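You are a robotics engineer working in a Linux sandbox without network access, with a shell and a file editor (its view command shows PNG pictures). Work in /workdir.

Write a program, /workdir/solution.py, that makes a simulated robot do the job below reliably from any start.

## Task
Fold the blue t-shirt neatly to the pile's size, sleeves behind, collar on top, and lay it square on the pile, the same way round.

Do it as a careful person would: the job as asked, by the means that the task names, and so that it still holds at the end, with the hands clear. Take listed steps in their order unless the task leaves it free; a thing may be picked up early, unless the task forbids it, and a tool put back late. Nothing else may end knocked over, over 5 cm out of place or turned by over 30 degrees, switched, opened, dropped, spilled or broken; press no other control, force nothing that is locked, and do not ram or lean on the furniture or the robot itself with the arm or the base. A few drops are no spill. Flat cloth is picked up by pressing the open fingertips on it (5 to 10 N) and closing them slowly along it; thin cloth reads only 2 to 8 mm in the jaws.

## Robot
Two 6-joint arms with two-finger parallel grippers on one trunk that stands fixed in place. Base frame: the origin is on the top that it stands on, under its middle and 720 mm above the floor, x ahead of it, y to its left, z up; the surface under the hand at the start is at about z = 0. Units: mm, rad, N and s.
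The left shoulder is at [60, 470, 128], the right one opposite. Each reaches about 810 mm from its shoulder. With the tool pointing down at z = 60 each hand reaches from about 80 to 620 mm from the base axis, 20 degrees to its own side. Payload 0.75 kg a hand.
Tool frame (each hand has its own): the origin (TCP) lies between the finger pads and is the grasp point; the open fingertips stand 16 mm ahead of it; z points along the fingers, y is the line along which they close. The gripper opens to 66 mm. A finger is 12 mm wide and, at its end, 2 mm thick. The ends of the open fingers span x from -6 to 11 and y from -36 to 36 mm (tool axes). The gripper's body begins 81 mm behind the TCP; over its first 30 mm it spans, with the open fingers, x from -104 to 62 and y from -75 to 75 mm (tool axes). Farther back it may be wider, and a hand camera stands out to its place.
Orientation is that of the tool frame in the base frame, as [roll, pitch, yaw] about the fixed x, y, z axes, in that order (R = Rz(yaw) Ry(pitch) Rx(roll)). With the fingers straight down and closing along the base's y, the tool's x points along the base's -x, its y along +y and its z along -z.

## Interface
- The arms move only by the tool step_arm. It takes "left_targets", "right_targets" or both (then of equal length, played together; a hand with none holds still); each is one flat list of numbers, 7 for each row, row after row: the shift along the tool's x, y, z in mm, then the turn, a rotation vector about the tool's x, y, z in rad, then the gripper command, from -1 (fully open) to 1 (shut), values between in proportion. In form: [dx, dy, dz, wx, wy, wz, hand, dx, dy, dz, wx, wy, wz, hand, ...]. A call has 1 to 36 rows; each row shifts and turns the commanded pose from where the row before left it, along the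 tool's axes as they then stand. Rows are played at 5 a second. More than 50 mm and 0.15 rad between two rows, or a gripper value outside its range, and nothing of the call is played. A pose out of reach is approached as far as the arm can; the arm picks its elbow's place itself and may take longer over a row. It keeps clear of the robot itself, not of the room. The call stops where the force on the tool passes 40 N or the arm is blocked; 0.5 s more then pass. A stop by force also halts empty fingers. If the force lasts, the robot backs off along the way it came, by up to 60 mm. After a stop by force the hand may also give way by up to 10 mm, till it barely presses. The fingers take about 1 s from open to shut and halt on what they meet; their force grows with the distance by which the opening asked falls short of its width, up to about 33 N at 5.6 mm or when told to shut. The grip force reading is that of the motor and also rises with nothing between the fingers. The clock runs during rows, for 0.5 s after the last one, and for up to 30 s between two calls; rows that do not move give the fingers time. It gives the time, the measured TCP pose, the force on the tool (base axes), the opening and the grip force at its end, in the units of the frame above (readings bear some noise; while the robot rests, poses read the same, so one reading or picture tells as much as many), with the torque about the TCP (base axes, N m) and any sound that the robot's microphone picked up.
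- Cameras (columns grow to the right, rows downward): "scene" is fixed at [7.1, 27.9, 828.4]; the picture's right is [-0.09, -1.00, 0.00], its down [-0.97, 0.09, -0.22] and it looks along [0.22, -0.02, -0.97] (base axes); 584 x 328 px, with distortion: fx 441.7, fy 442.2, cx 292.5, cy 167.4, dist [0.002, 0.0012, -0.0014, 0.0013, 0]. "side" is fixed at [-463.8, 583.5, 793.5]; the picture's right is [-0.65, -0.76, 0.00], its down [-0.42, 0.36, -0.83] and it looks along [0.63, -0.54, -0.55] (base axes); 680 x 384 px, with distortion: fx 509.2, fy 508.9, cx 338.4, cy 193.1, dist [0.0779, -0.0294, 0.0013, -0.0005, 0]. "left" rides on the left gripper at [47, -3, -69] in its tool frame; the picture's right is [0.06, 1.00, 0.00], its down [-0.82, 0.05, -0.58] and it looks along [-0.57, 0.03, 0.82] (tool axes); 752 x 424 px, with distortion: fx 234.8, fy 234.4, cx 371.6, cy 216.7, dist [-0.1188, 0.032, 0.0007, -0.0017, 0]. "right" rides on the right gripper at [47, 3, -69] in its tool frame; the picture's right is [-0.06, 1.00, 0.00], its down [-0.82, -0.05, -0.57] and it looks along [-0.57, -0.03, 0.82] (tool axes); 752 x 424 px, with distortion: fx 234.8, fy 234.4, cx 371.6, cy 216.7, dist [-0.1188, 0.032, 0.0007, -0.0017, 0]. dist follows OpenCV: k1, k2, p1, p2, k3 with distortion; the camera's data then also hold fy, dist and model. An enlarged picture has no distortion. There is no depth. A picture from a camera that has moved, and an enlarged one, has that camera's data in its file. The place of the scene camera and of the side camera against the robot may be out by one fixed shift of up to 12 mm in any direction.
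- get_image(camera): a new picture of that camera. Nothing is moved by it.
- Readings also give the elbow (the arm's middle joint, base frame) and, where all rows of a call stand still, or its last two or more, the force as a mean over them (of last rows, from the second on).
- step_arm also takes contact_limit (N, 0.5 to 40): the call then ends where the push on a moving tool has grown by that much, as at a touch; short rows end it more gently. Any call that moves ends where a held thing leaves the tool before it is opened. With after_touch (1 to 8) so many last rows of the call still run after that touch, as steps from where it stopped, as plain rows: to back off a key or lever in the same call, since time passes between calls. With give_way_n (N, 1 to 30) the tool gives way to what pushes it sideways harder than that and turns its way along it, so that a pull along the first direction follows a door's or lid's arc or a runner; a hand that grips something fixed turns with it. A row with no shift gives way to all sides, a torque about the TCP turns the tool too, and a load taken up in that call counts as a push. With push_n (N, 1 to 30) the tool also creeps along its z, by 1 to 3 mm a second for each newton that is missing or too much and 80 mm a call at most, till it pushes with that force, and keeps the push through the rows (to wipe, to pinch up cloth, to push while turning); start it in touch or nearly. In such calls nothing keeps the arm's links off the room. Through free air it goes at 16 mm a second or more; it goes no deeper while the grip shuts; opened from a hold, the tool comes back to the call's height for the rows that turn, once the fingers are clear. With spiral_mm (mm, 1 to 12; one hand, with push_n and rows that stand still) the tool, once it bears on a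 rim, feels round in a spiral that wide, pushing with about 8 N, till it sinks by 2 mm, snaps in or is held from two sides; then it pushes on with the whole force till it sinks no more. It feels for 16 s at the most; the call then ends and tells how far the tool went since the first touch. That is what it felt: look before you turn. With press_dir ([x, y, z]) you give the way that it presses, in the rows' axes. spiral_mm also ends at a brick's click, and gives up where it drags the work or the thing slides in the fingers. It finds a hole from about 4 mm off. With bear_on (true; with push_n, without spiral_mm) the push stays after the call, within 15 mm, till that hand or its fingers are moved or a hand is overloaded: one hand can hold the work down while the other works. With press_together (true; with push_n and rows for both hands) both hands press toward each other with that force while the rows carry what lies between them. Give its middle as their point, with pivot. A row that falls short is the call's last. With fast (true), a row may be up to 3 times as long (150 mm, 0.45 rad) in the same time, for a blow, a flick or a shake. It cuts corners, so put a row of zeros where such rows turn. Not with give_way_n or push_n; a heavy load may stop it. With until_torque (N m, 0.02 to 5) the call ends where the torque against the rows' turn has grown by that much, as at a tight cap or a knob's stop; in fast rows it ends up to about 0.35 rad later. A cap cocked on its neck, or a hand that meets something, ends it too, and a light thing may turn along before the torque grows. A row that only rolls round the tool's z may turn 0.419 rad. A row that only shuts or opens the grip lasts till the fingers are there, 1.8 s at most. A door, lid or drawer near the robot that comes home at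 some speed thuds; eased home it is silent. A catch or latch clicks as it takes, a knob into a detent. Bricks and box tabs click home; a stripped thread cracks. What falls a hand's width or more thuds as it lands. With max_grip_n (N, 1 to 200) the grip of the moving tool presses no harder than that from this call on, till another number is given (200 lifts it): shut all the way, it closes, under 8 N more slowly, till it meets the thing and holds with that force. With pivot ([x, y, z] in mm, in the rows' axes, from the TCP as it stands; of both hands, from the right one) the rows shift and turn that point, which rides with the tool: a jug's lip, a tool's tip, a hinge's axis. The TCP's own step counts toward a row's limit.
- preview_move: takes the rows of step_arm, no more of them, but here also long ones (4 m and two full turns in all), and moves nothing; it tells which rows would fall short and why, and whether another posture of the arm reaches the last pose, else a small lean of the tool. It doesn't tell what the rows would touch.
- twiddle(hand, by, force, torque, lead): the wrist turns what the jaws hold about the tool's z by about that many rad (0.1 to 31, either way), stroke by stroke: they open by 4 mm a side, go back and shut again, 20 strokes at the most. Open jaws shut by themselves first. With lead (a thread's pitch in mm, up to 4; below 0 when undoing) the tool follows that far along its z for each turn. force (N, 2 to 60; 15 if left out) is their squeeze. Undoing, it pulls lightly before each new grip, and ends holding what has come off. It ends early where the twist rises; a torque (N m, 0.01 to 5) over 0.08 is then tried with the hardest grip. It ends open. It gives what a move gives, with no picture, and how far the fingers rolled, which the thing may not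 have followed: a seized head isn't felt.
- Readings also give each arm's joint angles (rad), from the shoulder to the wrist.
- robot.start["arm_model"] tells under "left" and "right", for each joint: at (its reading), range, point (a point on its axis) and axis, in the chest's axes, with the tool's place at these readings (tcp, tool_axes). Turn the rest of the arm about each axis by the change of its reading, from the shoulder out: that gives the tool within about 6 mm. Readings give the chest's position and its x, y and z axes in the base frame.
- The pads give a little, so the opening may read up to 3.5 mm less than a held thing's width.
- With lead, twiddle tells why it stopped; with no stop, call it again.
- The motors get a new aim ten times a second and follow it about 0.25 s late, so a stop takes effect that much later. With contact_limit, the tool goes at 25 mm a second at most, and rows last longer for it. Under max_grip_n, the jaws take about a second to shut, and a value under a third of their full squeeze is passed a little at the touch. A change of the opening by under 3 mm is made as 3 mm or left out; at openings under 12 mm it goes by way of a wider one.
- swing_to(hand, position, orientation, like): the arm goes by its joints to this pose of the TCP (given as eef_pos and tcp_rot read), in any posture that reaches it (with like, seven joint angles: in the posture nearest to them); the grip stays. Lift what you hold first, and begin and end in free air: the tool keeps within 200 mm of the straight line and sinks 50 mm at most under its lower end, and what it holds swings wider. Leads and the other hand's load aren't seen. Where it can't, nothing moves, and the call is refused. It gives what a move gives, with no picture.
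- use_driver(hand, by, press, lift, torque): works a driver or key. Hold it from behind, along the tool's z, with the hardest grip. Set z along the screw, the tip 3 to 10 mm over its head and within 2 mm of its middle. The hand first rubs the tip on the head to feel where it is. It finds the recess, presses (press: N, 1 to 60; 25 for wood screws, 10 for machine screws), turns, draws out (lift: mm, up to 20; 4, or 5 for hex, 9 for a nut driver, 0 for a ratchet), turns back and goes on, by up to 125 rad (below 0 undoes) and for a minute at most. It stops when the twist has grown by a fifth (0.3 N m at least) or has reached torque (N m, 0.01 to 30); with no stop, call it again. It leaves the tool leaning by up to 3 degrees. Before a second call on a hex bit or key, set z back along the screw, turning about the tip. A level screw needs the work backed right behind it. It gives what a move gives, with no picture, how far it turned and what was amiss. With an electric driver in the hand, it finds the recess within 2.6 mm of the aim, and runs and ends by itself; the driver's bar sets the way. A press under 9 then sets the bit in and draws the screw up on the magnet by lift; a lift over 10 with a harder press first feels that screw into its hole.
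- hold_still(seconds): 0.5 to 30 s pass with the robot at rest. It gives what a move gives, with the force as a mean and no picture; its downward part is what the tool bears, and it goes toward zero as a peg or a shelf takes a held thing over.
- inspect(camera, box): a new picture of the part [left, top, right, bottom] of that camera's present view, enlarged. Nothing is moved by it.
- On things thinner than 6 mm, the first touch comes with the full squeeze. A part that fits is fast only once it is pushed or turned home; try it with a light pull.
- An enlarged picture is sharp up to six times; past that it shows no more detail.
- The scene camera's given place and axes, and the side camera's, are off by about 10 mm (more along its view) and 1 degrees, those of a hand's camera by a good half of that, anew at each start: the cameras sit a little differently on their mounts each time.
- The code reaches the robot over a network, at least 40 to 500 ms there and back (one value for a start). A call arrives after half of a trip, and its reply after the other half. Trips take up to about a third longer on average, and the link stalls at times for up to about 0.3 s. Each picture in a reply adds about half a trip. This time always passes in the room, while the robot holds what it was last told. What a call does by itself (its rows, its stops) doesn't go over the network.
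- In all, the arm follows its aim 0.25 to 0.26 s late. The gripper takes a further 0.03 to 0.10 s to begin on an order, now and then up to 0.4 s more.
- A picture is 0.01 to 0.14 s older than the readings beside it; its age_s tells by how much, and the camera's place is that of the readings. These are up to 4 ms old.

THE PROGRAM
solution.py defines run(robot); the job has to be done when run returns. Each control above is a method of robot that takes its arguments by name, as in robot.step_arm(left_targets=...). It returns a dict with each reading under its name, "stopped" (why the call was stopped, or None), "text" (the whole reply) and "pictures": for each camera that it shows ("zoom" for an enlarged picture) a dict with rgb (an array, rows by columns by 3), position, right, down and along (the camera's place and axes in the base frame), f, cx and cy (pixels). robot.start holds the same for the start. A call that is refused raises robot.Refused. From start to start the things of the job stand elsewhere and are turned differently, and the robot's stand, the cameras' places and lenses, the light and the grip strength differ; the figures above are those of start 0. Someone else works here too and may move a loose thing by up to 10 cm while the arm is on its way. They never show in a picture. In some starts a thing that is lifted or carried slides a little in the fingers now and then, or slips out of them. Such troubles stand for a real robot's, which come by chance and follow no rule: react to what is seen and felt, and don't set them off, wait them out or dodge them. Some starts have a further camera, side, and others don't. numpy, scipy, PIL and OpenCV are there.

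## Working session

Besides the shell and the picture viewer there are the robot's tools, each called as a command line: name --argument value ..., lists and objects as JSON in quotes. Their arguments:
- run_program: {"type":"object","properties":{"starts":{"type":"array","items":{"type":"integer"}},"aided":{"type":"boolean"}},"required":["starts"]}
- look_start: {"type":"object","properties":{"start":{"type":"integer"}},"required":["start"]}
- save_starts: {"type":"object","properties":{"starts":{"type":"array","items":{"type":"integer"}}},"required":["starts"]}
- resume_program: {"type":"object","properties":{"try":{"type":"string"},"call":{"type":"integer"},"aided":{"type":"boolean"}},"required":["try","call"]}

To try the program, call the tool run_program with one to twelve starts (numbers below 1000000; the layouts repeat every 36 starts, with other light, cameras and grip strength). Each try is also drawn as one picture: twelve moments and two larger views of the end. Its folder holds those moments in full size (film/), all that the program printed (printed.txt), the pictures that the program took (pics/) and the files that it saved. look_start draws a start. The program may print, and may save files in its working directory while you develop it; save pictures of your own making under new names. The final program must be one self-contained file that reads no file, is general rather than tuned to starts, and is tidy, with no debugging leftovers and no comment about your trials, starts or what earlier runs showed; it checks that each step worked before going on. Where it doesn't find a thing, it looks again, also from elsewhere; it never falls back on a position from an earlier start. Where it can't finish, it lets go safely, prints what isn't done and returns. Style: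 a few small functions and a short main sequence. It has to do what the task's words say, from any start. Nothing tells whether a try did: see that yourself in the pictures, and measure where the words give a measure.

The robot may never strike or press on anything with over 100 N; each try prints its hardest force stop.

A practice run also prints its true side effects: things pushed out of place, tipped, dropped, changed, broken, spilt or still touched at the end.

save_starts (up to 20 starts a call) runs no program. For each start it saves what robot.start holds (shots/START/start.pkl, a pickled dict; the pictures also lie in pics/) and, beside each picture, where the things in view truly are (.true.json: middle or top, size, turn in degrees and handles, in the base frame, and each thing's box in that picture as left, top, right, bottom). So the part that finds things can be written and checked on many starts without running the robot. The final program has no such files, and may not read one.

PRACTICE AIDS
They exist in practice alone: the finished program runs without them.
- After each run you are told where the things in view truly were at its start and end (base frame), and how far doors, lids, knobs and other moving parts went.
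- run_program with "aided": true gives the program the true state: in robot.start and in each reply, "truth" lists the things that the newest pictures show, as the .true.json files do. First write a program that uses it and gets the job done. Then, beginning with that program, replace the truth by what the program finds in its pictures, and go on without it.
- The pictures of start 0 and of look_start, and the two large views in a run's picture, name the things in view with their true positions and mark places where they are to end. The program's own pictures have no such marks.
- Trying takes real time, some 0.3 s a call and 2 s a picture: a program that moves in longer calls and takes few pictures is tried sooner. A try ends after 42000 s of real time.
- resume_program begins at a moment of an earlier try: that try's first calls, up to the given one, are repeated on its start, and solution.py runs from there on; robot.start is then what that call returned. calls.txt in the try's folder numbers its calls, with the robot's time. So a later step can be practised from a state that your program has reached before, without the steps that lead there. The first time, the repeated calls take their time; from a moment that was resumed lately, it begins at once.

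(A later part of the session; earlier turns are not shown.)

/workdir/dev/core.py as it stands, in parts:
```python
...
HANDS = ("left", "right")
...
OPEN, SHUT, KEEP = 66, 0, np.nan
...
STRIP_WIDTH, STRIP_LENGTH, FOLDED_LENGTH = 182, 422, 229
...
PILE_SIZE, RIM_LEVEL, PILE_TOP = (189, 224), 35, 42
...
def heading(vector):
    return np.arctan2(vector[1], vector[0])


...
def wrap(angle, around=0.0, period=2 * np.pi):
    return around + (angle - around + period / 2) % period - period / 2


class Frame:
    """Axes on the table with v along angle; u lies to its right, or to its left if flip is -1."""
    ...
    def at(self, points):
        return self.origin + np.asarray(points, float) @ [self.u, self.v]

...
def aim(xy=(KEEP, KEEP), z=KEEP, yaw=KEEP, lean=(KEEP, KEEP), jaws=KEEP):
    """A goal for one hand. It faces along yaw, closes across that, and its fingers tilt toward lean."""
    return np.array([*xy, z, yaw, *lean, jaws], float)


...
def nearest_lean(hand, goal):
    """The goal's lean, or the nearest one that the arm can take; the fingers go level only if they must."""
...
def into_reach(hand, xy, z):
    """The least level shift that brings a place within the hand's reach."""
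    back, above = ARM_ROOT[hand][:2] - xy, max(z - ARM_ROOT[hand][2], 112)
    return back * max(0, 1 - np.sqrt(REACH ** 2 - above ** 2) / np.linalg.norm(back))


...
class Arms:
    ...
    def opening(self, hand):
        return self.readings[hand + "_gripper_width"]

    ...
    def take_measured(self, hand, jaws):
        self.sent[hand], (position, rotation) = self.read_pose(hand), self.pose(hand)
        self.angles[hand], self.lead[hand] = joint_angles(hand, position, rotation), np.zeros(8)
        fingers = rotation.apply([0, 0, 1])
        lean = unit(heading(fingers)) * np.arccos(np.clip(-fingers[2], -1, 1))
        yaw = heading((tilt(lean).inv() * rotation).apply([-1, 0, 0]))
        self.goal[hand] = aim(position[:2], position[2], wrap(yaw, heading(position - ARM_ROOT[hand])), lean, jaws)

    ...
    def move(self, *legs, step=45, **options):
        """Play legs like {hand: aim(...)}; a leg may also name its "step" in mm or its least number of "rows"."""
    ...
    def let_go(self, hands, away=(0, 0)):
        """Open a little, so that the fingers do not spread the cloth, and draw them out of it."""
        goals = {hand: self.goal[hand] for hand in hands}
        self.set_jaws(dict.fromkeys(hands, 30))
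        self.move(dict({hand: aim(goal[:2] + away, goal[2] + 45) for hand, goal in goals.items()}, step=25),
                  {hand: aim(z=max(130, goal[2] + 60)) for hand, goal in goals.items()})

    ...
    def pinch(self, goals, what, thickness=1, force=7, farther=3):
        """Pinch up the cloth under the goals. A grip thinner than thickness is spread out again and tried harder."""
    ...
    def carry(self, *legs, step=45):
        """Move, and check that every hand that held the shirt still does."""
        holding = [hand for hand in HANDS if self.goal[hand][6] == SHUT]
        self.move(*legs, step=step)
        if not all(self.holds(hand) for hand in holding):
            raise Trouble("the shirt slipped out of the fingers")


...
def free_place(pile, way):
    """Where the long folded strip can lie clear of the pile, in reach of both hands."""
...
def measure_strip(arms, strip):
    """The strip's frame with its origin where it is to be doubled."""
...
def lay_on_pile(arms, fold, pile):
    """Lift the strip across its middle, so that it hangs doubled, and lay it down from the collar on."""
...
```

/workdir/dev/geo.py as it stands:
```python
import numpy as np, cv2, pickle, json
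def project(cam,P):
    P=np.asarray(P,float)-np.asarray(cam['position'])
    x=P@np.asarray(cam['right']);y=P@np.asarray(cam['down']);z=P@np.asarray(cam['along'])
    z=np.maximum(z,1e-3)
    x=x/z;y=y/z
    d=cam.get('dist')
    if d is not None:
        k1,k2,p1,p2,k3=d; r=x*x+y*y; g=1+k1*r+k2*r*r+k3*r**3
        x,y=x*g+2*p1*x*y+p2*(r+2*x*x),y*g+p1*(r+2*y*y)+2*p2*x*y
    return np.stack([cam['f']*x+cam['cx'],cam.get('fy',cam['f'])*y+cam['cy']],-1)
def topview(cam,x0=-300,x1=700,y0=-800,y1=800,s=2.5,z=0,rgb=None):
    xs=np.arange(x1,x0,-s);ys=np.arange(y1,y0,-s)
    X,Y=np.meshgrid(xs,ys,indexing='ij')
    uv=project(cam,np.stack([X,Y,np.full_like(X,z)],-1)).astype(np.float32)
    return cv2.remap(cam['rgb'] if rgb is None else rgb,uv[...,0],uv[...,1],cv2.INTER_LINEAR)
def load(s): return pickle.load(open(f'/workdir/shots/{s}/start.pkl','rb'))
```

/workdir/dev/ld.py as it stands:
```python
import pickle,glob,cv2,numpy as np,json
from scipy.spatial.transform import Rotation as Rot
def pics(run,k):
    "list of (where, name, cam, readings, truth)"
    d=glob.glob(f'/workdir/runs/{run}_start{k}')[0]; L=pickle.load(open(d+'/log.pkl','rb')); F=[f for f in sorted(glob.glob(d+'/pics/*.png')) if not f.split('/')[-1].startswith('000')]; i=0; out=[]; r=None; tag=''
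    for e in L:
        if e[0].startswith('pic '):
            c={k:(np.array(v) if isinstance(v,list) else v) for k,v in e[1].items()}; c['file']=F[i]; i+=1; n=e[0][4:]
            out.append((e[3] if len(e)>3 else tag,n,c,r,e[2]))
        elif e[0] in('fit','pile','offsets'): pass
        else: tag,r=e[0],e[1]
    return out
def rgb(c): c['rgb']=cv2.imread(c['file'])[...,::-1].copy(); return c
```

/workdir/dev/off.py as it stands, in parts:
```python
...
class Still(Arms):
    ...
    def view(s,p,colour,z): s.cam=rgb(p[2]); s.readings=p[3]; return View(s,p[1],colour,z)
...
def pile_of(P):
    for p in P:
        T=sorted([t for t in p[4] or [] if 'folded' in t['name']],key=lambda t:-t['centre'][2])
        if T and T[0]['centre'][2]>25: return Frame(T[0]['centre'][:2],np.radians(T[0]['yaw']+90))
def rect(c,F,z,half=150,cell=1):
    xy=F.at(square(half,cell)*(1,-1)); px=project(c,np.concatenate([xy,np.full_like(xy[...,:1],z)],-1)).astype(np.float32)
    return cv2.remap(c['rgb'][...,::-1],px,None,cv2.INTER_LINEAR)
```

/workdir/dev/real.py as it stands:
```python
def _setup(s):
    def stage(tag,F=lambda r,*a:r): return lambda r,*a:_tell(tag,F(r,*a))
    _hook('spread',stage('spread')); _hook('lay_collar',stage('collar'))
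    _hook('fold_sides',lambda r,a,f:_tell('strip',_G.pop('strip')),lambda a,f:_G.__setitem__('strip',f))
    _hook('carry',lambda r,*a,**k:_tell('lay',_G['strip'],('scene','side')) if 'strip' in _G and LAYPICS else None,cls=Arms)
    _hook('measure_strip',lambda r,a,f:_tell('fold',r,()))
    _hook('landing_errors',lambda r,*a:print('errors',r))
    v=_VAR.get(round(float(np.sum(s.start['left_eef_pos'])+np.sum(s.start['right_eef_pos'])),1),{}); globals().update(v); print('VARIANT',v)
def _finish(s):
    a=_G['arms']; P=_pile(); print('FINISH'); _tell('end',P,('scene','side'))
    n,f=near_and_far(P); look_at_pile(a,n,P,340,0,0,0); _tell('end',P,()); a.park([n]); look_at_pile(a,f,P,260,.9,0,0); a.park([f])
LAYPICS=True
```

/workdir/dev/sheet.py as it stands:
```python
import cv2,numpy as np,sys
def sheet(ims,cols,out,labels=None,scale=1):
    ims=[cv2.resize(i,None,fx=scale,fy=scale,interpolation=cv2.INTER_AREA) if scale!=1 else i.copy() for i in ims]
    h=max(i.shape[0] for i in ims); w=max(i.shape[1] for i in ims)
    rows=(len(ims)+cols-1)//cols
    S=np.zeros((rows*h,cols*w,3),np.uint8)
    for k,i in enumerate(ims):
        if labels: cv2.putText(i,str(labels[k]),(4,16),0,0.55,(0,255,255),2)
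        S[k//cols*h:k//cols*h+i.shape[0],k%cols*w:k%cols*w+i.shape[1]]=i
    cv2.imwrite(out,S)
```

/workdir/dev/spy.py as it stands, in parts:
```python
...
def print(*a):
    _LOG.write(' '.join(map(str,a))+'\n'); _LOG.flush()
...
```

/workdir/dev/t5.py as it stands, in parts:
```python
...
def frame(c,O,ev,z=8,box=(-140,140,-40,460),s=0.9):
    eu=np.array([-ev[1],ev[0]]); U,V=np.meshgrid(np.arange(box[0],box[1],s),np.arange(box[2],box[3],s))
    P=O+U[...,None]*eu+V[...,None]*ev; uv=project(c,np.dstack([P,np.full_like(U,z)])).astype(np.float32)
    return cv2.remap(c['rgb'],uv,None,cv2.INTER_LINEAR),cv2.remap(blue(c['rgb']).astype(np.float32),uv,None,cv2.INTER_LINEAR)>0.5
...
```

```bash
cd /workdir/dev; cat off.py | head -50; cat sz.py; cat cf.py
```

```text
"offline helpers: a stand-in for Arms that serves saved pictures"
import json,pickle,glob,time,sys
exec(open('/workdir/dev/core.py').read())
from ld import pics,rgb
from geo import load
from sheet import sheet
np.set_printoptions(suppress=True,precision=1,linewidth=200)
class Still(Arms):
    "serves saved pictures: s.view(p,colour,z)"
    def __init__(s): s.robot=s; s.offsets={h:np.zeros(8) for h in HANDS}; s.mounts={h:[] for h in HANDS}
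    def get_image(s,camera): return {'pictures':{camera:s.cam}}
    def view(s,p,colour,z): s.cam=rgb(p[2]); s.readings=p[3]; return View(s,p[1],colour,z)
def things(k): return json.load(open(f'/workdir/shots/{k}/pics/000_scene.true.json'))['things']
def true_heap(k):
    t=[t for t in things(k) if 'blue' in t['name']][0]; A,B=np.array(t['own_corners'][2:])[:,:2]; return Frame(A,heading(B-A)+np.pi/2)
def true_pile(k):
    T=sorted([t for t in things(k%36) if 'folded' in t['name']],key=lambda t:-t['centre'][2])
    if T and T[0]['centre'][2]>25: return Frame(T[0]['centre'][:2],np.radians(T[0]['yaw']+90))
def pile_of(P):
    for p in P:
        T=sorted([t for t in p[4] or [] if 'folded' in t['name']],key=lambda t:-t['centre'][2])
        if T and T[0]['centre'][2]>25: return Frame(T[0]['centre'][:2],np.radians(T[0]['yaw']+90))
def rect(c,F,z,half=150,cell=1):
    xy=F.at(square(half,cell)*(1,-1)); px=project(c,np.concatenate([xy,np.full_like(xy[...,:1],z)],-1)).astype(np.float32)
    return cv2.remap(c['rgb'][...,::-1],px,None,cv2.INTER_LINEAR)
from off import *
import re
for run in sys.argv[1:]:
  for d in sorted(glob.glob(f'/workdir/runs/{run}_*'),key=lambda d:int(d.split('start')[-1])):
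    k=d.split('start')[-1]; L=pickle.load(open(d+'/log.pkl','rb'))
    T=[e[2] for e in L if isinstance(e[0],str) and e[0].startswith('pic') and e[2]]
    b=[t for x in T for t in x if 'blue' in t['name']][-1]; p=[t for x in T for t in x if 'folded' in t['name'] and t['centre'][2]>25][-1]
    if k=='19': print(b,p)
    P=Frame(p['centre'][:2],np.radians(p['yaw']+90))
    print(run,k.rjust(3),'AB'[int(P.v[0]<0)],'size',b.get('size'),'yaw',b.get('yaw'),p['yaw'],'mid',P.inside(b['centre'][:2]).round(),'neck',P.inside(b['neck'][:2]).round(),'top',b['top_z'],'corners',P.inside(np.array(b['corners'])[:,:2]).round().astype(int).tolist())
from off import *
import re
# per side: lean change since the pinch, and how far the cuff / hem seam moved outward
R=[]
for run in sys.argv[1:]:
  for d in sorted(glob.glob(f'/workdir/runs/{run}_*'),key=lambda d:int(d.split('start')[-1])):
    k=d.split('start')[-1]; L=pickle.load(open(d+'/log.pkl','rb')); T=open(d+'/log.txt').read()
    def tr(tag):
        m=re.findall(r'TRUTH %s (\[\[.*?\]\]) top ([\d.]+) corners (.*)'%tag,T); return (np.array(eval(m[0][0])),np.array(eval(m[0][2]))) if m else None
    if not(tr('fold') and tr('end')): continue
    P=pile_of(pics(run,k)); hs=HANDS if P.v[0]>0 else HANDS[::-1]
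    i0=[i for i,e in enumerate(L) if e[0].endswith('press_and_shut') and e[0].startswith('lay_on_pile')][-1]; M=[e for e in L[i0:] if e[0]=='lay_on_pile']; o=''
    f,e=tr('fold'),tr('end'); pre=[x for x in L[:i0+1] if x[0].endswith('press_and_shut') and x[0].startswith('lay_on_pile')]
    for i,h in enumerate(hs):
        sg=(-1,1)[i]; ln=lambda r:np.arccos(-Rotation.from_euler('xyz',r[h+'_tcp_rot']).as_matrix()[2,2]); l0=ln(pre[-1][1]); dl=[ln(m[1])-l0 for m in M[:4]]
        cuff=sg*((e[0][3-i,0]-e[0][4,0])-(f[0][3-i,0]-f[0][4,0])); hem=sg*(e[0][i,0]-f[0][i,0]); ex=(min,max)[i]
        sh0=sg*(ex(f[1][f[1][:,1]>0][:,0])-f[0][4,0]); sh=sg*(ex(e[1][e[1][:,1]>0][:,0])-e[0][4,0]); first=(i==0)==(P.v[0]>0)
        w=M[0][1][h+'_gripper_width']; R.append((first,dl[0],w,sg*(f[0][3-i,0]-f[0][4,0]),sh0,cuff,sh,hem))
        o+=' | %s%s w %.1f l %.2f dl %s c0 %4d cuff %4d sh %3d>%3d hem %3d'%('FN'[i],'*' if first else ' ',w,l0,' '.join('%3d'%(100*x) for x in dl[:3:2]),R[-1][3],cuff,sh0,sh,hem)
    print(run,k.rjust(2),o)
R=np.array(R,float); R=R[R[:,2]>4.6]
for first in(0,1):
    Q=R[R[:,0]==first]; X=np.c_[np.ones(len(Q)),Q[:,1]-.25,Q[:,4]-90]
    for n,j in(('cuff',5),('sh',6),('hem',7)):
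        c=np.linalg.lstsq(X,Q[:,j],rcond=None)[0]; print('first' if first else 'held',len(Q),n,c,'res %.1f'%np.std(Q[:,j]-X@c))
```

```bash
cd /workdir/dev; python3 cf.py 028 030; sed -n 197,240p ../runs/030_start105/log.txt | cut -c1-170
```

```text
028  5  | F  w 5.2 l 0.89 dl   9  10 c0  -56 cuff   35 sh  88>101 hem  28 | N* w 5.1 l 0.40 dl  -1 -20 c0  -53 cuff   64 sh  79>136 hem  79
028  9  | F  w 5.2 l 0.91 dl  14  16 c0  -38 cuff   16 sh  91>106 hem  -6 | N* w 5.2 l 0.40 dl  15  16 c0  -66 cuff   51 sh  74> 93 hem   1
028 19  | F* w 6.0 l 0.89 dl  70  44 c0  -52 cuff   28 sh  87>105 hem  23 | N  w 6.6 l 0.36 dl  15  15 c0  -49 cuff   26 sh  94>107 hem   6
028 26  | F  w 5.0 l 0.93 dl  13  13 c0  -48 cuff   39 sh  86>109 hem  30 | N* w 5.8 l 0.34 dl  15  15 c0  -51 cuff   78 sh  53> 49 hem  17
028 29  | F  w 5.9 l 0.92 dl  15  15 c0  -49 cuff   13 sh  87>100 hem  36 | N* w 5.9 l 0.30 dl  17  17 c0  -55 cuff   63 sh  88> 98 hem -40
028 33  | F  w 6.2 l 0.93 dl  15  17 c0  -55 cuff   42 sh  88>106 hem  39 | N* w 6.2 l 0.37 dl  16  16 c0  -48 cuff   66 sh  50> 75 hem  15
028 40  | F  w 6.2 l 0.93 dl  14  14 c0  -58 cuff   24 sh  69> 95 hem  -1 | N* w 6.4 l 0.36 dl  18  19 c0  -49 cuff   81 sh  55> 50 hem  12
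028 46  | F  w 5.8 l 0.94 dl  15  14 c0  -42 cuff   36 sh  96>105 hem -11 | N* w 6.2 l 0.31 dl  -7  -1 c0  -59 cuff   84 sh  78> 77 hem  -4
028 52  | F* w 6.2 l 0.88 dl  58  38 c0  -57 cuff   45 sh  87> 87 hem   5 | N  w 6.0 l 0.36 dl  12  12 c0  -32 cuff   53 sh  88> 87 hem  -7
028 61  | F* w 6.2 l 0.94 dl  12  13 c0  -58 cuff   36 sh  82>109 hem  27 | N  w 6.4 l 0.32 dl  15  15 c0  -41 cuff   33 sh  94>104 hem -18
028 67  | F  w 5.5 l 0.90 dl  20  19 c0  -66 cuff   22 sh  87> 98 hem   7 | N* w 5.5 l 0.28 dl  20  21 c0  -42 cuff   91 sh  76> 90 hem  22
028 70  | F* w 6.4 l 0.93 dl  15  14 c0  -42 cuff   69 sh  88> 87 hem  33 | N  w 5.9 l 0.48 dl  -3  -3 c0  -38 cuff   29 sh  80> 87 hem -50
030 75  | F* w 6.1 l 0.92 dl  55  46 c0  -60 cuff   39 sh  89>109 hem   0 | N  w 6.1 l 0.35 dl  11  10 c0  -50 cuff   22 sh  94> 97 hem -32
030 87  | F* w 5.6 l 0.92 dl  32  22 c0  -74 cuff   83 sh  79>117 hem   8 | N  w 6.0 l 0.33 dl  14  14 c0  -54 cuff   20 sh  89> 95 hem -11
030 93  | F* w 6.2 l 0.89 dl  59  55 c0  -78 cuff   35 sh  76> 81 hem  19 | N  w 6.6 l 0.33 dl  10  10 c0  -25 cuff   76 sh  97>106 hem   3
030 96  | F* w 5.2 l 0.84 dl  23  20 c0  -54 cuff   48 sh  88> 80 hem  17 | N  w 6.0 l 0.32 dl  19  19 c0  -16 cuff   -2 sh  90>101 hem  34
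030 100  | F  w 5.7 l 0.87 dl  42  35 c0  -38 cuff   18 sh  99>107 hem   0 | N* w 5.7 l 0.29 dl  25  25 c0  -73 cuff   86 sh  69> 72 hem -13
030 101  | F  w 5.4 l 0.88 dl  19  19 c0  -39 cuff   28 sh  98> 93 hem  -8 | N* w 5.4 l 0.30 dl  15  16 c0  -51 cuff   74 sh  51>112 hem  -8
030 104  | F  w 6.2 l 0.88 dl  13  17 c0  -45 cuff   25 sh  84> 90 hem   9 | N* w 6.2 l 0.40 dl  15  16 c0  -64 cuff   44 sh  81> 80 hem 114
030 105  | F  w 4.9 l 0.92 dl  21  22 c0  -62 cuff   69 sh  87>116 hem  37 | N* w 5.8 l 0.37 dl  17  17 c0  -64 cuff   68 sh  80>115 hem   6
030 113  | F  w 5.7 l 0.88 dl  17  15 c0  -68 cuff   21 sh  88> 86 hem  11 | N* w 6.5 l 0.38 dl   8   7 c0  -38 cuff  102 sh  93>101 hem  28
030 118  | F  w 5.5 l 0.92 dl  16  16 c0  -42 cuff   25 sh  88>108 hem -19 | N* w 5.9 l 0.32 dl  15  17 c0  -53 cuff   41 sh  80> 87 hem  -1
030 142  | F* w 6.0 l 0.92 dl  15  15 c0  -77 cuff   84 sh  75>122 hem  22 | N  w 5.6 l 0.54 dl  -7  -7 c0  -25 cuff   15 sh  87> 85 hem -47
030 180  | F* w 6.0 l 0.90 dl  21  16 c0  -66 cuff   63 sh  79>108 hem  26 | N  w 5.5 l 0.44 dl  -1   0 c0  -37 cuff   34 sh  96> 92 hem -13
held 24 cuff [ 27.9 -20.7   0.4] res 16.6
held 24 sh [104.   42.5   0.2] res 7.1
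held 24 hem [ 15.6 140.8  -0.8] res 20.9
first 24 cuff [ 58.4 -55.2  -0.3] res 16.3
first 24 sh [103.4 -11.5   0.8] res 18.8
first 24 hem [ 21.7 -30.9   0.4] res 28.4
114 lay_on_pile wall 3 clock 145.3 
    l cmd [230. -62.  77.] off [ 0.6 -3.9  1.6] rot [ 0.4 -0.4 -0.3] tilt 21 cross 1 F [0.5, -2.9, 4.8] w 66.1 gf 0
    r cmd [345. -66.  80.] off [-3.1 -1.8 -0.4] rot [-0.5  0.3  0.2] tilt 53 cross -0 F [-8.8, -7.7, 2.6] w 66.1 gf 0
115 lay_on_pile.pinch wall 1 clock 146.5 
    l cmd [229. -62.  42.] off [-2.6  0.1  3.6] rot [-0.7  0.4  0.1] tilt 20 cross -1 F [0.4, -4.3, 4.3] w 62.1 gf 0
    r cmd [345. -66.  45.] off [0.6 1.8 5.6] rot [ 0.7 -0.6  0.5] tilt 52 cross -1 F [0.9, 1.1, 3.9] w 62.1 gf 0
116 lay_on_pile.pinch wall 15 clock 147.9 
    l cmd [229. -62.  20.] off [ 0.5 -1.   7.6] rot [-0.4 -0.3  0.2] tilt 21 cross -0 F [-0.2, -3.0, 5.3] w 62.1 gf 0
    r cmd [345. -66.  23.] off [ 1.3 -0.7  7.5] rot [ 0.4 -0.6  0.1] tilt 52 cross -1 F [1.9, 2.1, 4.4] w 62.1 gf 0
117 lay_on_pile.pinch.press_and_shut wall 131 clock 152.0 
    l cmd [229. -62.  20.] off [ 0.8 -4.   5.4] rot [-1.6 -0.9 -0.3] tilt 21 cross -1 F [1.5, -8.1, 13.9] w 6.1 gf 29
    r cmd [345. -66.  23.] off [1.  0.4 2.8] rot [ 1.5  0.1 -0.1] tilt 53 cross -2 F [7.8, 5.6, 12.4] w 5.2 gf 32
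118 lay_on_pile wall 201 clock 159.9 
    l cmd [-46. 337. 298.] off [ 3.1 -4.  -8.6] rot [-1.  -0.5  2.7] tilt 31 cross 3 F [-2.7, -6.0, 6.3] w 5.8 gf 29
    r cmd [-91. 241. 297.] off [13.5 -9.  -9.8] rot [-1.9 -8.4 -1.6] tilt 65 cross 41 F [1.7, -8.2, -0.2] w 4.9 gf 30
119 lay_on_pile wall 14 clock 160.6 
    l cmd [-46. 337. 298.] off [-2.8  2.9 -9.5] rot [-0.7 -0.6  0.6] tilt 31 cross 3 F [-3.8, -5.0, 1.4] w 5.8 gf 27
    r cmd [-91. 241. 297.] off [  6.1  -0.5 -15.8] rot [-0.9 -1.9 -0.6] tilt 68 cross 48 F [2.2, -20.1, -4.1] w 4.9 gf 31
120 lay_on_pile wall 23 clock 162.1 
    l cmd [-45. 334. 275.] off [-1.7  3.5  1.8] rot [-0.7 -0.7  0.6] tilt 32 cross 3 F [-5.0, -0.3, 6.1] w 5.8 gf 28
    r cmd [-90. 239. 269.] off [5.9 0.2 7.8] rot [-0.1 -1.4 -0.7] tilt 66 cross 48 F [-0.1, -11.6, -3.9] w 4.9 gf 31
121 lay_on_pile wall 17 clock 163.2 
    l cmd [-31. 328. 262.] off [-2.1  3.3  0.8] rot [-0.5 -0.2  0.4] tilt 34 cross 4 F [-2.1, -2.6, 7.3] w 5.8 gf 28
    r cmd [-78. 228. 282.] off [  5.8   5.  -10.7] rot [-1.7 -1.4 -0.6] tilt 61 cross 42 F [-1.6, 31.7, 4.5] w 4.9 gf 31
122 lay_on_pile wall 23 clock 164.7 
    l cmd [ 32. 304. 224.] off [-0.5  3.8  3.3] rot [-1.2 -0.3  0.5] tilt 31 cross 5 F [0.8, 0.6, 2.1] w 5.8 gf 29
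    r cmd [-23. 200. 246.] off [  3.5   3.8 -13.6] rot [-1.5 -0.8 -0.7] tilt 46 cross 22 F [-3.4, 29.3, 5.1] w 4.9 gf 30
123 lay_on_pile wall 41 clock 166.5 
    l cmd [125. 263. 125.] off [-3.3  1.9  5.2] rot [-0.7 -0.2  0.2] tilt 28 cross 5 F [-0.7, -1.8, 5.2] w 5.8 gf 28
    r cmd [ 70. 155. 147.] off [ 0.8 -0.  -9.2] rot [-1.6 -0.2 -0.7] tilt 52 cross 10 F [-2.1, 18.1, -2.6] w 4.9 gf 31
124 lay_on_pile wall 34 clock 167.8 
    l cmd [179. 234.  81.] off [-7.4  4.1 -0.7] rot [-0.   0.6  0.2] tilt 27 cross 4 F [-6.5, 5.2, -0.6] w 5.8 gf 28
    r cmd [123. 127.  80.] off [-0.9  1.3 10.4] rot [ 0.7 -0.2  0.2] tilt 49 cross -2 F [0.2, 1.8, 3.4] w 4.9 gf 30
125 lay_on_pile wall 31 clock 169.0 
    l cmd [196. 226.  66.] off [-10.3   2.5   0.6] rot [-0.1  0.9  0. ] tilt 27 cross 4 F [-8.9, 7.2, 6.9] w 6.1 gf 29
    r cmd [140. 118.  66.] off [-6.9  2.6 11.1] rot [ 1.3 -0.1  0.9] tilt 49 cross -4 F [0.4, 2.5, 5.7] w 4.9 gf 30
126 lay_on_pile.let_go.set_jaws wall 41 clock 170.3 
    l cmd [196. 226.  66.] off [-5.3  2.  -1.5] rot [-0.3  0.   0.1] tilt 27 cross 5 F [-4.3, 3.7, 3.0] w 30.2 gf 0
    r cmd [140. 118.  66.] off [ 2.  -0.4  5.8] rot [ 0.5 -0.5 -0.4] tilt 48 cross -5 F [0.3, -3.0, 6.0] w 29.6 gf 0
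127 lay_on_pile.let_go wall 20 clock 171.5 
    l cmd [208. 219. 132.] off [-3.3  5.1 -7. ] rot [1.  1.4 0. ] tilt 27 cross 3 F [1.0, -0.7, -6.5] w 30.2 gf 0
    r cmd [151. 112. 143.] off [ -4.3   1.9 -12.4] rot [-1.  -0.   0.6] tilt 52 cross -0 F [-0.9, 15.2, -3.2] w 29.9 gf 0
128 check_result.park.rise wall 1 clock 172.4 
    l cmd [208. 219. 172.] off [-2.2  1.9 -6.9] rot [ 0.5  0.8 -0.3] tilt 27 cross 4 F [0.9, -0.6, -7.4] w 30.2 gf 0
```

```bash
cd /workdir/dev; cat > rs.py <<'E'
"rs.py RUN START 'body' [core] -> solution.py that restores offsets/pile and runs body(arms,pile,way)"
import sys,pickle,re,numpy as np
run,k,body=sys.argv[1:4]; d=f'/workdir/runs/{run}_start{k}'; L=pickle.load(open(d+'/log.pkl','rb')); T=open(d+'/log.txt').read()
O=[e[1] for e in L if e[0]=='offsets'][-1]; P=[e[1:] for e in L if e[0]=='pile'][-1]
M=[[float(x) for x in m.split(',')] for m in re.findall(r'array\(\[(.*?)\]\)',re.findall(r'MOUNT (.*)',T)[-1])]
s=open(sys.argv[4] if len(sys.argv)>4 else 'core.py').read()+open('spy.py').read()+open('real.py').read()+'_VAR={}\n'
s+='''
def fold_shirt(arms):
    arms.offsets={h:np.array(o) for h,o in %r.items()}; arms.mounts={h:[np.array(m)]*5 for h,m in zip(HANDS,%r)}
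    for h in HANDS: arms.take_measured(h,arms.opening(h))
    pile=Frame(%r,%r); way=-np.sign(pile.v[0]); _G['pile']=pile; _REC.append(('offsets',dict(arms.offsets))); _REC.append(('pile',pile.origin,pile.angle))
    body(arms,pile,way)
'''%({h:o.tolist() for h,o in O.items()},M,P[0].tolist(),float(P[1]))
open('/workdir/solution.py','w').write(s+open(body).read())
E
cat > b1.py <<'E'
def astride(frame, v, z, way, lifted=0.0, jaws=KEEP, **pace):
    near, far = HANDS[::int(way)]
    places = {near: frame.at((47 + 3 * lifted, v)), far: frame.at((-47 - 3 * lifted, v))}
    shift = sum(into_reach(hand, place, z) for hand, place in places.items())
    far_goal = aim(places[far] + shift, z, heading(frame.u), frame.u * (0.89 + 0.2 * lifted), jaws)
    near_lean = max(0.29 + 0.2 * lifted, 1.18 - nearest_lean(far, far_goal) @ frame.u)
    near_goal = aim(places[near] + shift, z, heading(-frame.u), -frame.u * near_lean, jaws)
    return dict({near: near_goal, far: far_goal}, **pace)
def body(arms,pile,way):
    fold=measure_strip(arms,free_place(pile,way)); print('FOLD',fold.origin,fold.angle)
    lay_on_pile(arms,fold,pile)
E
python3 rs.py 030 105 b1.py; tail -22 ../solution.py | cut -c1-250; grep MOUNT ../runs/030_start105/log.txt
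```

```text
def _finish(s):
    a=_G['arms']; P=_pile(); print('FINISH'); _tell('end',P,('scene','side'))
    n,f=near_and_far(P); look_at_pile(a,n,P,340,0,0,0); _tell('end',P,()); a.park([n]); look_at_pile(a,f,P,260,.9,0,0); a.park([f])
LAYPICS=True
_VAR={}

def fold_shirt(arms):
    arms.offsets={h:np.array(o) for h,o in {'left': [0.015087783230381844, -0.00023311971037306677, 0.0016080816940502846, -0.046158962387763756, 0.03785292659800351, -0.05348575601102034, -1.76764332193154e-05, 0.015958521283614243], 'right': [0.013
    for h in HANDS: arms.take_measured(h,arms.opening(h))
    pile=Frame([71.59801010465452, 218.08085528286563],2.6700057347667965); way=-np.sign(pile.v[0]); _G['pile']=pile; _REC.append(('offsets',dict(arms.offsets))); _REC.append(('pile',pile.origin,pile.angle))
    body(arms,pile,way)
def astride(frame, v, z, way, lifted=0.0, jaws=KEEP, **pace):
    near, far = HANDS[::int(way)]
    places = {near: frame.at((47 + 3 * lifted, v)), far: frame.at((-47 - 3 * lifted, v))}
    shift = sum(into_reach(hand, place, z) for hand, place in places.items())
    far_goal = aim(places[far] + shift, z, heading(frame.u), frame.u * (0.89 + 0.2 * lifted), jaws)
    near_lean = max(0.29 + 0.2 * lifted, 1.18 - nearest_lean(far, far_goal) @ frame.u)
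    near_goal = aim(places[near] + shift, z, heading(-frame.u), -frame.u * near_lean, jaws)
    return dict({near: near_goal, far: far_goal}, **pace)
def body(arms,pile,way):
    fold=measure_strip(arms,free_place(pile,way)); print('FOLD',fold.origin,fold.angle)
    lay_on_pile(arms,fold,pile)
  MOUNT [(4, array([-7.2, -6.4, 10.1])), (3, array([ 7. ,  6.6, -6.4]))]
```

resume_program --try "030_start105" --call 113 --aided true

```text
start 105: the program ran to its end; ended at 202 s after 37 calls; force stops 0; side effects: none; picture: runs/031_start105/film.png
truly, at the start (base frame, mm): blue t-shirt middle [159.0, -124.0, 25.0], its own corners (two of the hem, then the upper outer ends) [[199.0, -128.0, 2.0], [148.0, -91.0, 38.0], [113.0, -26.0, 16.0], [234.0, -213.0, 1.0]], the middle of its top edge [30.0, -100.0, 5.0], 22% lying open
truly, at the end (base frame, mm): blue t-shirt middle [86.0, 206.0, 58.0], its own corners (two of the hem, then the upper outer ends) [[2.0, 212.0, 56.0], [52.0, 267.0, 52.0], [33.0, 268.0, 67.0], [13.0, 239.0, 50.0]], the middle of its top edge [-13.0, 255.0, 43.0], 29% lying open; folded t-shirt middle [81.0, 218.0, 31.0], turned 62.0 degrees; folded t-shirt middle [72.0, 215.0, 10.0], turned 59.0 degrees
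```

```bash
cd /workdir/dev; python3 pk.py 031; python3 sz.py 031; grep "TRUTH\|total\|Not done" ../runs/031_start105/log.txt; python3 endv.py 031; cat endv.py
```

```text
031 105 B strip [169, 174, 184] widths [177 184 194 187 199 196] extent [113  93] 206 ends [105 103] 208
031 105 B size None yaw None 62.0 mid [ -8. -10.] neck [-11. 100.] top 83.0 corners [[91, -102], [74, 104], [-100, 91], [-91, -99]]
  TRUTH fold [[-47, -187, 2], [27, -196, 2], [-75, 119, 1], [51, 154, 10], [-11, 227, 2]] top 24.0 corners [[-114, -181], [74, -198], [69, 219], [-98, 218]]
  TRUTH end [[-42, 67, 56], [30, 49, 52], [22, 66, 67], [-13, 70, 50], [-11, 100, 43]] top 83.0 corners [[91, -102], [74, 104], [-100, 91], [-91, -99]]
  TRUTH end [[-42, 67, 56], [30, 49, 52], [22, 66, 67], [-13, 70, 50], [-11, 100, 43]] top 83.0 corners [[91, -102], [74, 104], [-100, 91], [-91, -99]]
total wall 279
from off import *
run=sys.argv[1]; ims=[];lab=[]
for d in sorted(glob.glob(f'/workdir/runs/{run}_*'),key=lambda d:int(d.split('start')[-1])):
    k=d.split('start')[-1]
    if len(sys.argv)>2 and k not in sys.argv[2].split(','): continue
    P=pics(run,k); L=pickle.load(open(d+'/log.pkl','rb')); S=Still(); O=[e[1] for e in L if e[0]=='offsets']
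    if O: S.offsets=O[-1]
    Q=[p for p in P if '_finish' in p[0] and p[1] in HANDS]
    if not Q: continue
    for p in P[2:16]:
        if p[1]==Q[0][1]: S.view(p,blue,0)
    F=pile_of(P[::-1]) or Frame(*[e[1:] for e in L if e[0]=='pile'][-1]); V=S.view(Q[0],blue,55); im=rect(V.camera,F,55,160,.8)
    cv2.rectangle(im,(200-118,200-143),(200+118,200+143),(0,0,255),1); ims.append(im); lab.append(k)
sheet(ims,4,'/workdir/view/a.png',lab,1)
```

View /workdir/view/a.png

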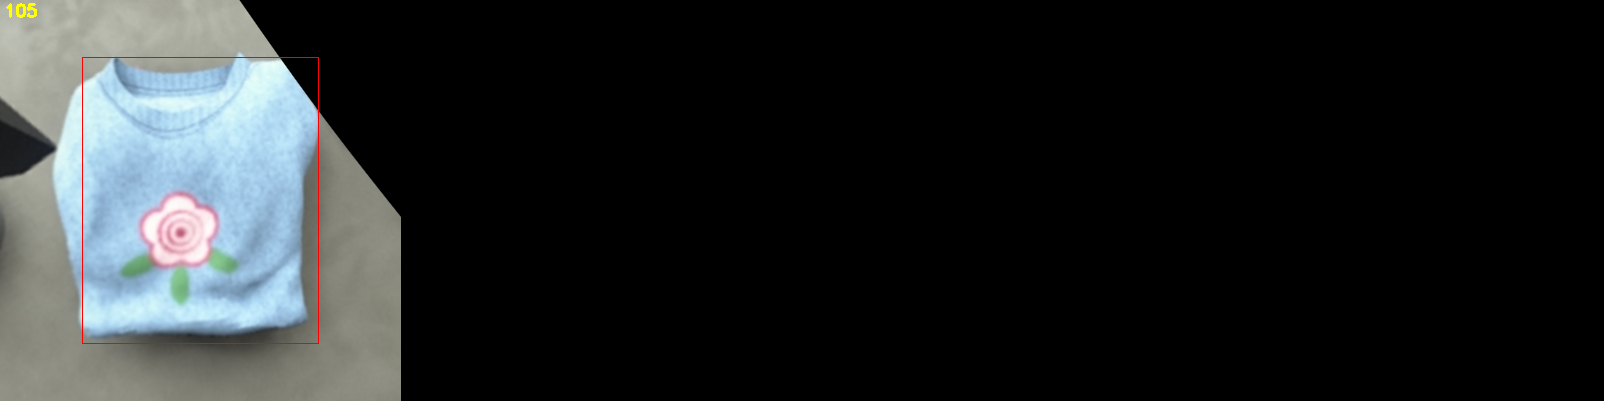

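```bash
cd /workdir/dev; sed -e 's/47 + 3/39 + 3/; s/-47 - 3/-39 - 3/' b1.py > b2.py; python3 rs.py 030 105 b2.py; grep -n "39" b2.py; grep WARN ../runs/031_start105/log.txt
```

```text
3:    places = {near: frame.at((39 + 3 * lifted, v)), far: frame.at((-39 - 3 * lifted, v))}
WARN body.lay_on_pile/poler:-19 body.lay_on_pile/basel:-39 _finish.look_at_pile/poler:-10
```

resume_program --try "030_start105" --call 113 --aided true

```text
start 105: the program ran to its end; ended at 203 s after 37 calls; force stops 0; side effects: none; picture: runs/032_start105/film.png
truly, at the start (base frame, mm): blue t-shirt middle [159.0, -124.0, 25.0], its own corners (two of the hem, then the upper outer ends) [[199.0, -128.0, 2.0], [148.0, -91.0, 38.0], [113.0, -26.0, 16.0], [234.0, -213.0, 1.0]], the middle of its top edge [30.0, -100.0, 5.0], 22% lying open
truly, at the end (base frame, mm): blue t-shirt middle [88.0, 210.0, 57.0], its own corners (two of the hem, then the upper outer ends) [[4.0, 221.0, 54.0], [51.0, 267.0, 56.0], [31.0, 269.0, 54.0], [28.0, 260.0, 59.0]], the middle of its top edge [-9.0, 259.0, 43.0], 28% lying open; folded t-shirt middle [81.0, 218.0, 31.0], turned 62.0 degrees; folded t-shirt middle [72.0, 215.0, 10.0], turned 59.0 degrees
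```

```bash
cd /workdir/dev; cat > r.sh <<'E'
#!/bin/bash
# r.sh RUN: summary of a resumed try
python3 pk.py $1; python3 sz.py $1; grep -h "TRUTH end\|total\|Not done\|CRASH\|WARN" ../runs/$1_*/log.txt | uniq | cut -c1-260; grep -h -A2 "lay_on_pile.pinch.press_and_shut" ../runs/$1_*/log.txt | cut -c1-150; python3 endv.py $1
E
chmod +x r.sh; ./r.sh 032
```

```text
032 105 B strip [169, 174, 184] widths [173 177 191 191 205 202] extent [108  97] 205 ends [107 101] 208
032 105 B size None yaw None 62.0 mid [ -4. -10.] neck [-6. 99.] top 79.0 corners [[87, -104], [81, 95], [-103, 88], [-83, -104]]
  TRUTH end [[-34, 69, 54], [29, 49, 56], [22, 68, 54], [12, 67, 59], [-6, 99, 43]] top 79.0 corners [[87, -104], [81, 95], [-103, 88], [-83, -104]]
WARN body.lay_on_pile/hands:-18 body.lay_on_pile/poler:-18 body.lay_on_pile/basel:-31 _finish.look_at_pile/poler:-10
total wall 294
18 body.lay_on_pile.pinch.press_and_shut wall 47 clock 168.7 
    l cmd [248. -64.  20.] off [ 0.5 -3.4  5.3] rot [-1.2 -0.9 -0.1] tilt 21 cross -1 F [0.1, -4.2, 14.6] w 6.1 gf 29
    r cmd [328. -65.  23.] off [1.4 1.2 3. ] rot [ 1.2 -0.4 -0.5] tilt 52 cross -2 F [-9.5, -10.0, 12.7] w 5.5 gf 30
```

View /workdir/view/a.png

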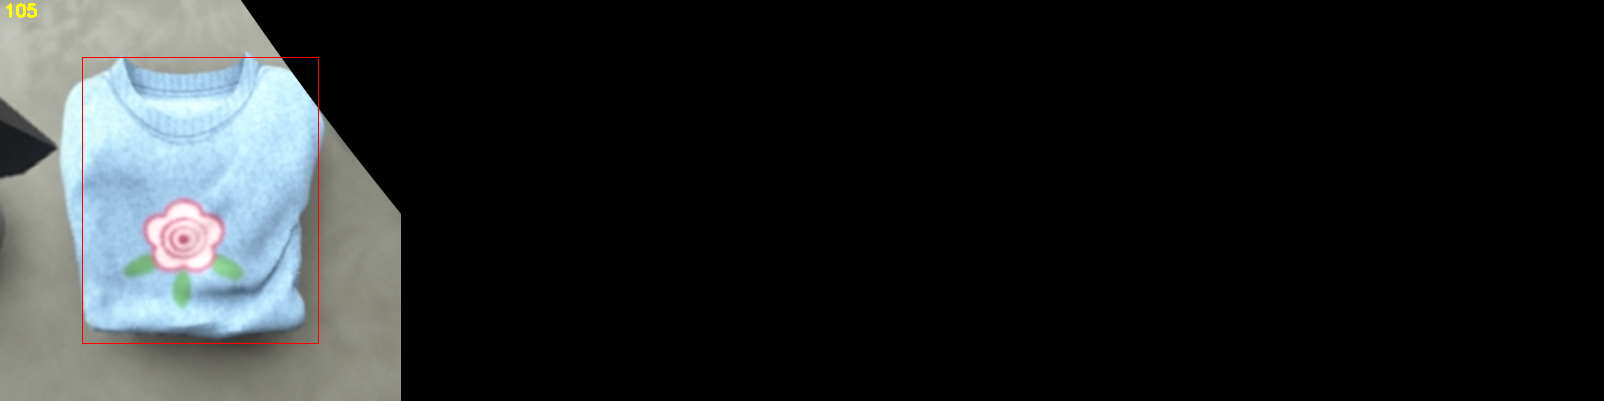

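```bash
cd /workdir/dev; cat > b3.py <<'E'
HN,HF,DN,DF=48,48,.2,.2
LEGS=((160, 229,1), (145, 216,1), (84, 184,1), (-20, 89,.6), (-78, 41,0), (-97, 27,0))
def astride(frame, v, z, way, lifted=0.0, jaws=KEEP, wider=0, **pace):
    near, far = HANDS[::int(way)]
    places = {near: frame.at((HN + wider, v)), far: frame.at((-HF - wider, v))}
    shift = sum(into_reach(hand, place, z) for hand, place in places.items())
    far_goal = aim(places[far] + shift, z, heading(frame.u), frame.u * (0.89 + DF * lifted), jaws)
    near_lean = max(0.29 + DN * lifted, 1.18 - nearest_lean(far, far_goal) @ frame.u)
    near_goal = aim(places[near] + shift, z, heading(-frame.u), -frame.u * near_lean, jaws)
    return dict({near: near_goal, far: far_goal}, **pace)
def lay_on_pile(arms, fold, pile):
    way = -np.sign(pile.v[0])
    fold = Frame(fold.at((-4, 0)), fold.angle)
    arms.move(astride(fold, 0, 200, way), astride(fold, 0, 80, way))
    arms.pinch(astride(fold, 0, 45, way, jaws=62), "the strip", thickness=3.9, force=9, farther=0)
    first, last = fold.at((0, 110 if way < 0 else 0)), pile.at((0, 162))
    high, turn = PILE_TOP + FOLDED_LENGTH + 22, wrap(pile.angle - fold.angle)
    arms.carry(astride(fold, 10, 90, way, step=25),
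               *[astride(Frame(first + (last - first) * share, fold.angle + turn * share), 0, high, way, share, wider=3*share)
                 for share in np.linspace(0, 1, 5)], step=30)
    for v, z, l in LEGS:
        arms.carry(astride(pile, v, PILE_TOP + z, way, l, rows=3, wider=3), step=25)
    arms.let_go(HANDS, away=-pile.v * 15)
def body(arms,pile,way):
    fold=measure_strip(arms,free_place(pile,way)); print('FOLD',fold.origin,fold.angle)
    lay_on_pile(arms,fold,pile)
E
python3 rs.py 030 105 b3.py
```

```text
(no output)
```

resume_program --try "030_start105" --call 113 --aided true

```text
start 105: the program ran to its end; ended at 203 s after 37 calls; force stops 0; side effects: none; picture: runs/033_start105/film.png
truly, at the start (base frame, mm): blue t-shirt middle [159.0, -124.0, 25.0], its own corners (two of the hem, then the upper outer ends) [[199.0, -128.0, 2.0], [148.0, -91.0, 38.0], [113.0, -26.0, 16.0], [234.0, -213.0, 1.0]], the middle of its top edge [30.0, -100.0, 5.0], 22% lying open
truly, at the end (base frame, mm): blue t-shirt middle [88.0, 207.0, 58.0], its own corners (two of the hem, then the upper outer ends) [[0.0, 209.0, 44.0], [56.0, 258.0, 50.0], [41.0, 251.0, 49.0], [27.0, 255.0, 52.0]], the middle of its top edge [-12.0, 261.0, 43.0], 29% lying open; folded t-shirt middle [81.0, 218.0, 31.0], turned 62.0 degrees; folded t-shirt middle [72.0, 215.0, 10.0], turned 59.0 degrees
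```

```bash
cd /workdir/dev; cat > cmp.py <<'E'
from off import *
# cmp.py RUN_startK ...: top and slanted end views side by side
ims=[];lab=[];sl=[]
for a in sys.argv[1:]:
    run,k=a.split(':'); d=f'/workdir/runs/{run}_start{k}'
    P=pics(run,k); L=pickle.load(open(d+'/log.pkl','rb')); S=Still(); O=[e[1] for e in L if e[0]=='offsets']
    if O: S.offsets=O[-1]
    Q=[p for p in P if '_finish' in p[0] and p[1] in HANDS]
    for p in P[2:16]:
        if p[1]==Q[0][1]: S.view(p,blue,0)
    F=pile_of(P[::-1]) or Frame(*[e[1:] for e in L if e[0]=='pile'][-1]); V=S.view(Q[0],blue,55); im=rect(V.camera,F,55,160,.8)
    cv2.rectangle(im,(200-118,200-143),(200+118,200+143),(0,0,255),1); ims.append(im); lab.append(a)
sheet(ims,min(4,len(ims)),'/workdir/view/a.png',lab,1)
E
./r.sh 033; python3 cmp.py 030:105 031:105 032:105 033:105
```

```text
033 105 B strip [169, 174, 185] widths [177 181 197 192 202 197] extent [111  93] 204 ends [106 104] 210
033 105 B size None yaw None 62.0 mid [ -6. -11.] neck [ -6. 102.] top 82.0 corners [[92, -103], [71, 99], [-104, 86], [-89, -104]]
  TRUTH end [[-46, 67, 44], [24, 41, 50], [10, 51, 49], [7, 65, 52], [-6, 102, 43]] top 82.0 corners [[92, -103], [71, 99], [-104, 86], [-89, -104]]
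WARN body.lay_on_pile/poler:-19 body.lay_on_pile/basel:-40 _finish.look_at_pile/poler:-10
total wall 423
18 body.lay_on_pile.pinch.press_and_shut wall 47 clock 169.1 
    l cmd [239. -63.  20.] off [ 0.5 -4.1  5.5] rot [-1.7 -0.8 -0.3] tilt 21 cross -1 F [0.6, -4.4, 13.0] w 6.7 gf 28
    r cmd [337. -66.  23.] off [0.3 0.5 2.9] rot [ 1.4 -0.3 -0.4] tilt 52 cross -2 F [8.0, 6.0, 11.4] w 5.2 gf 32
```

View /workdir/view/a.png

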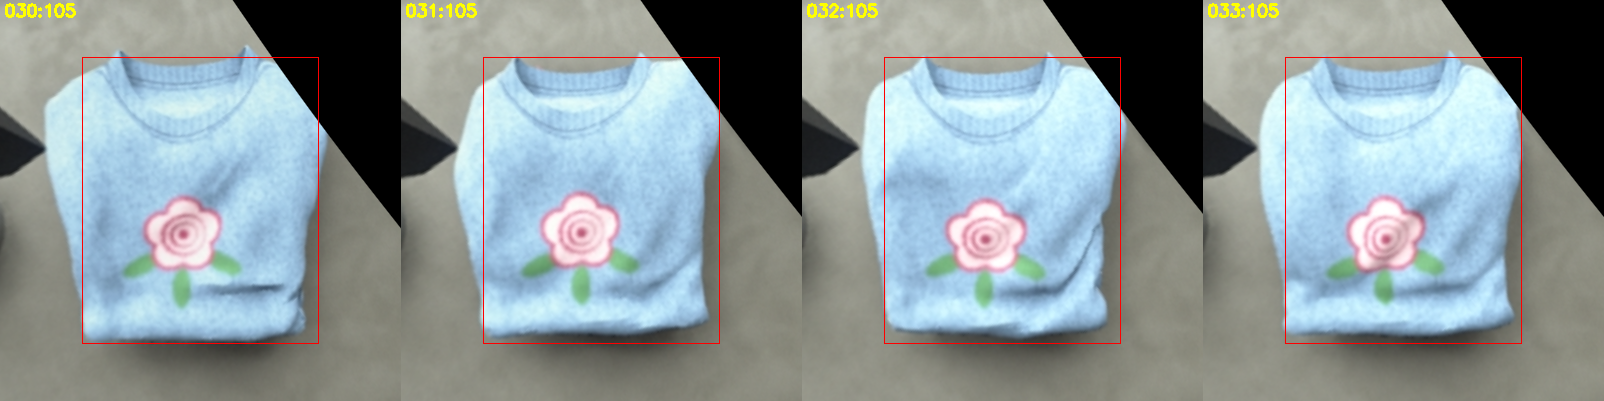

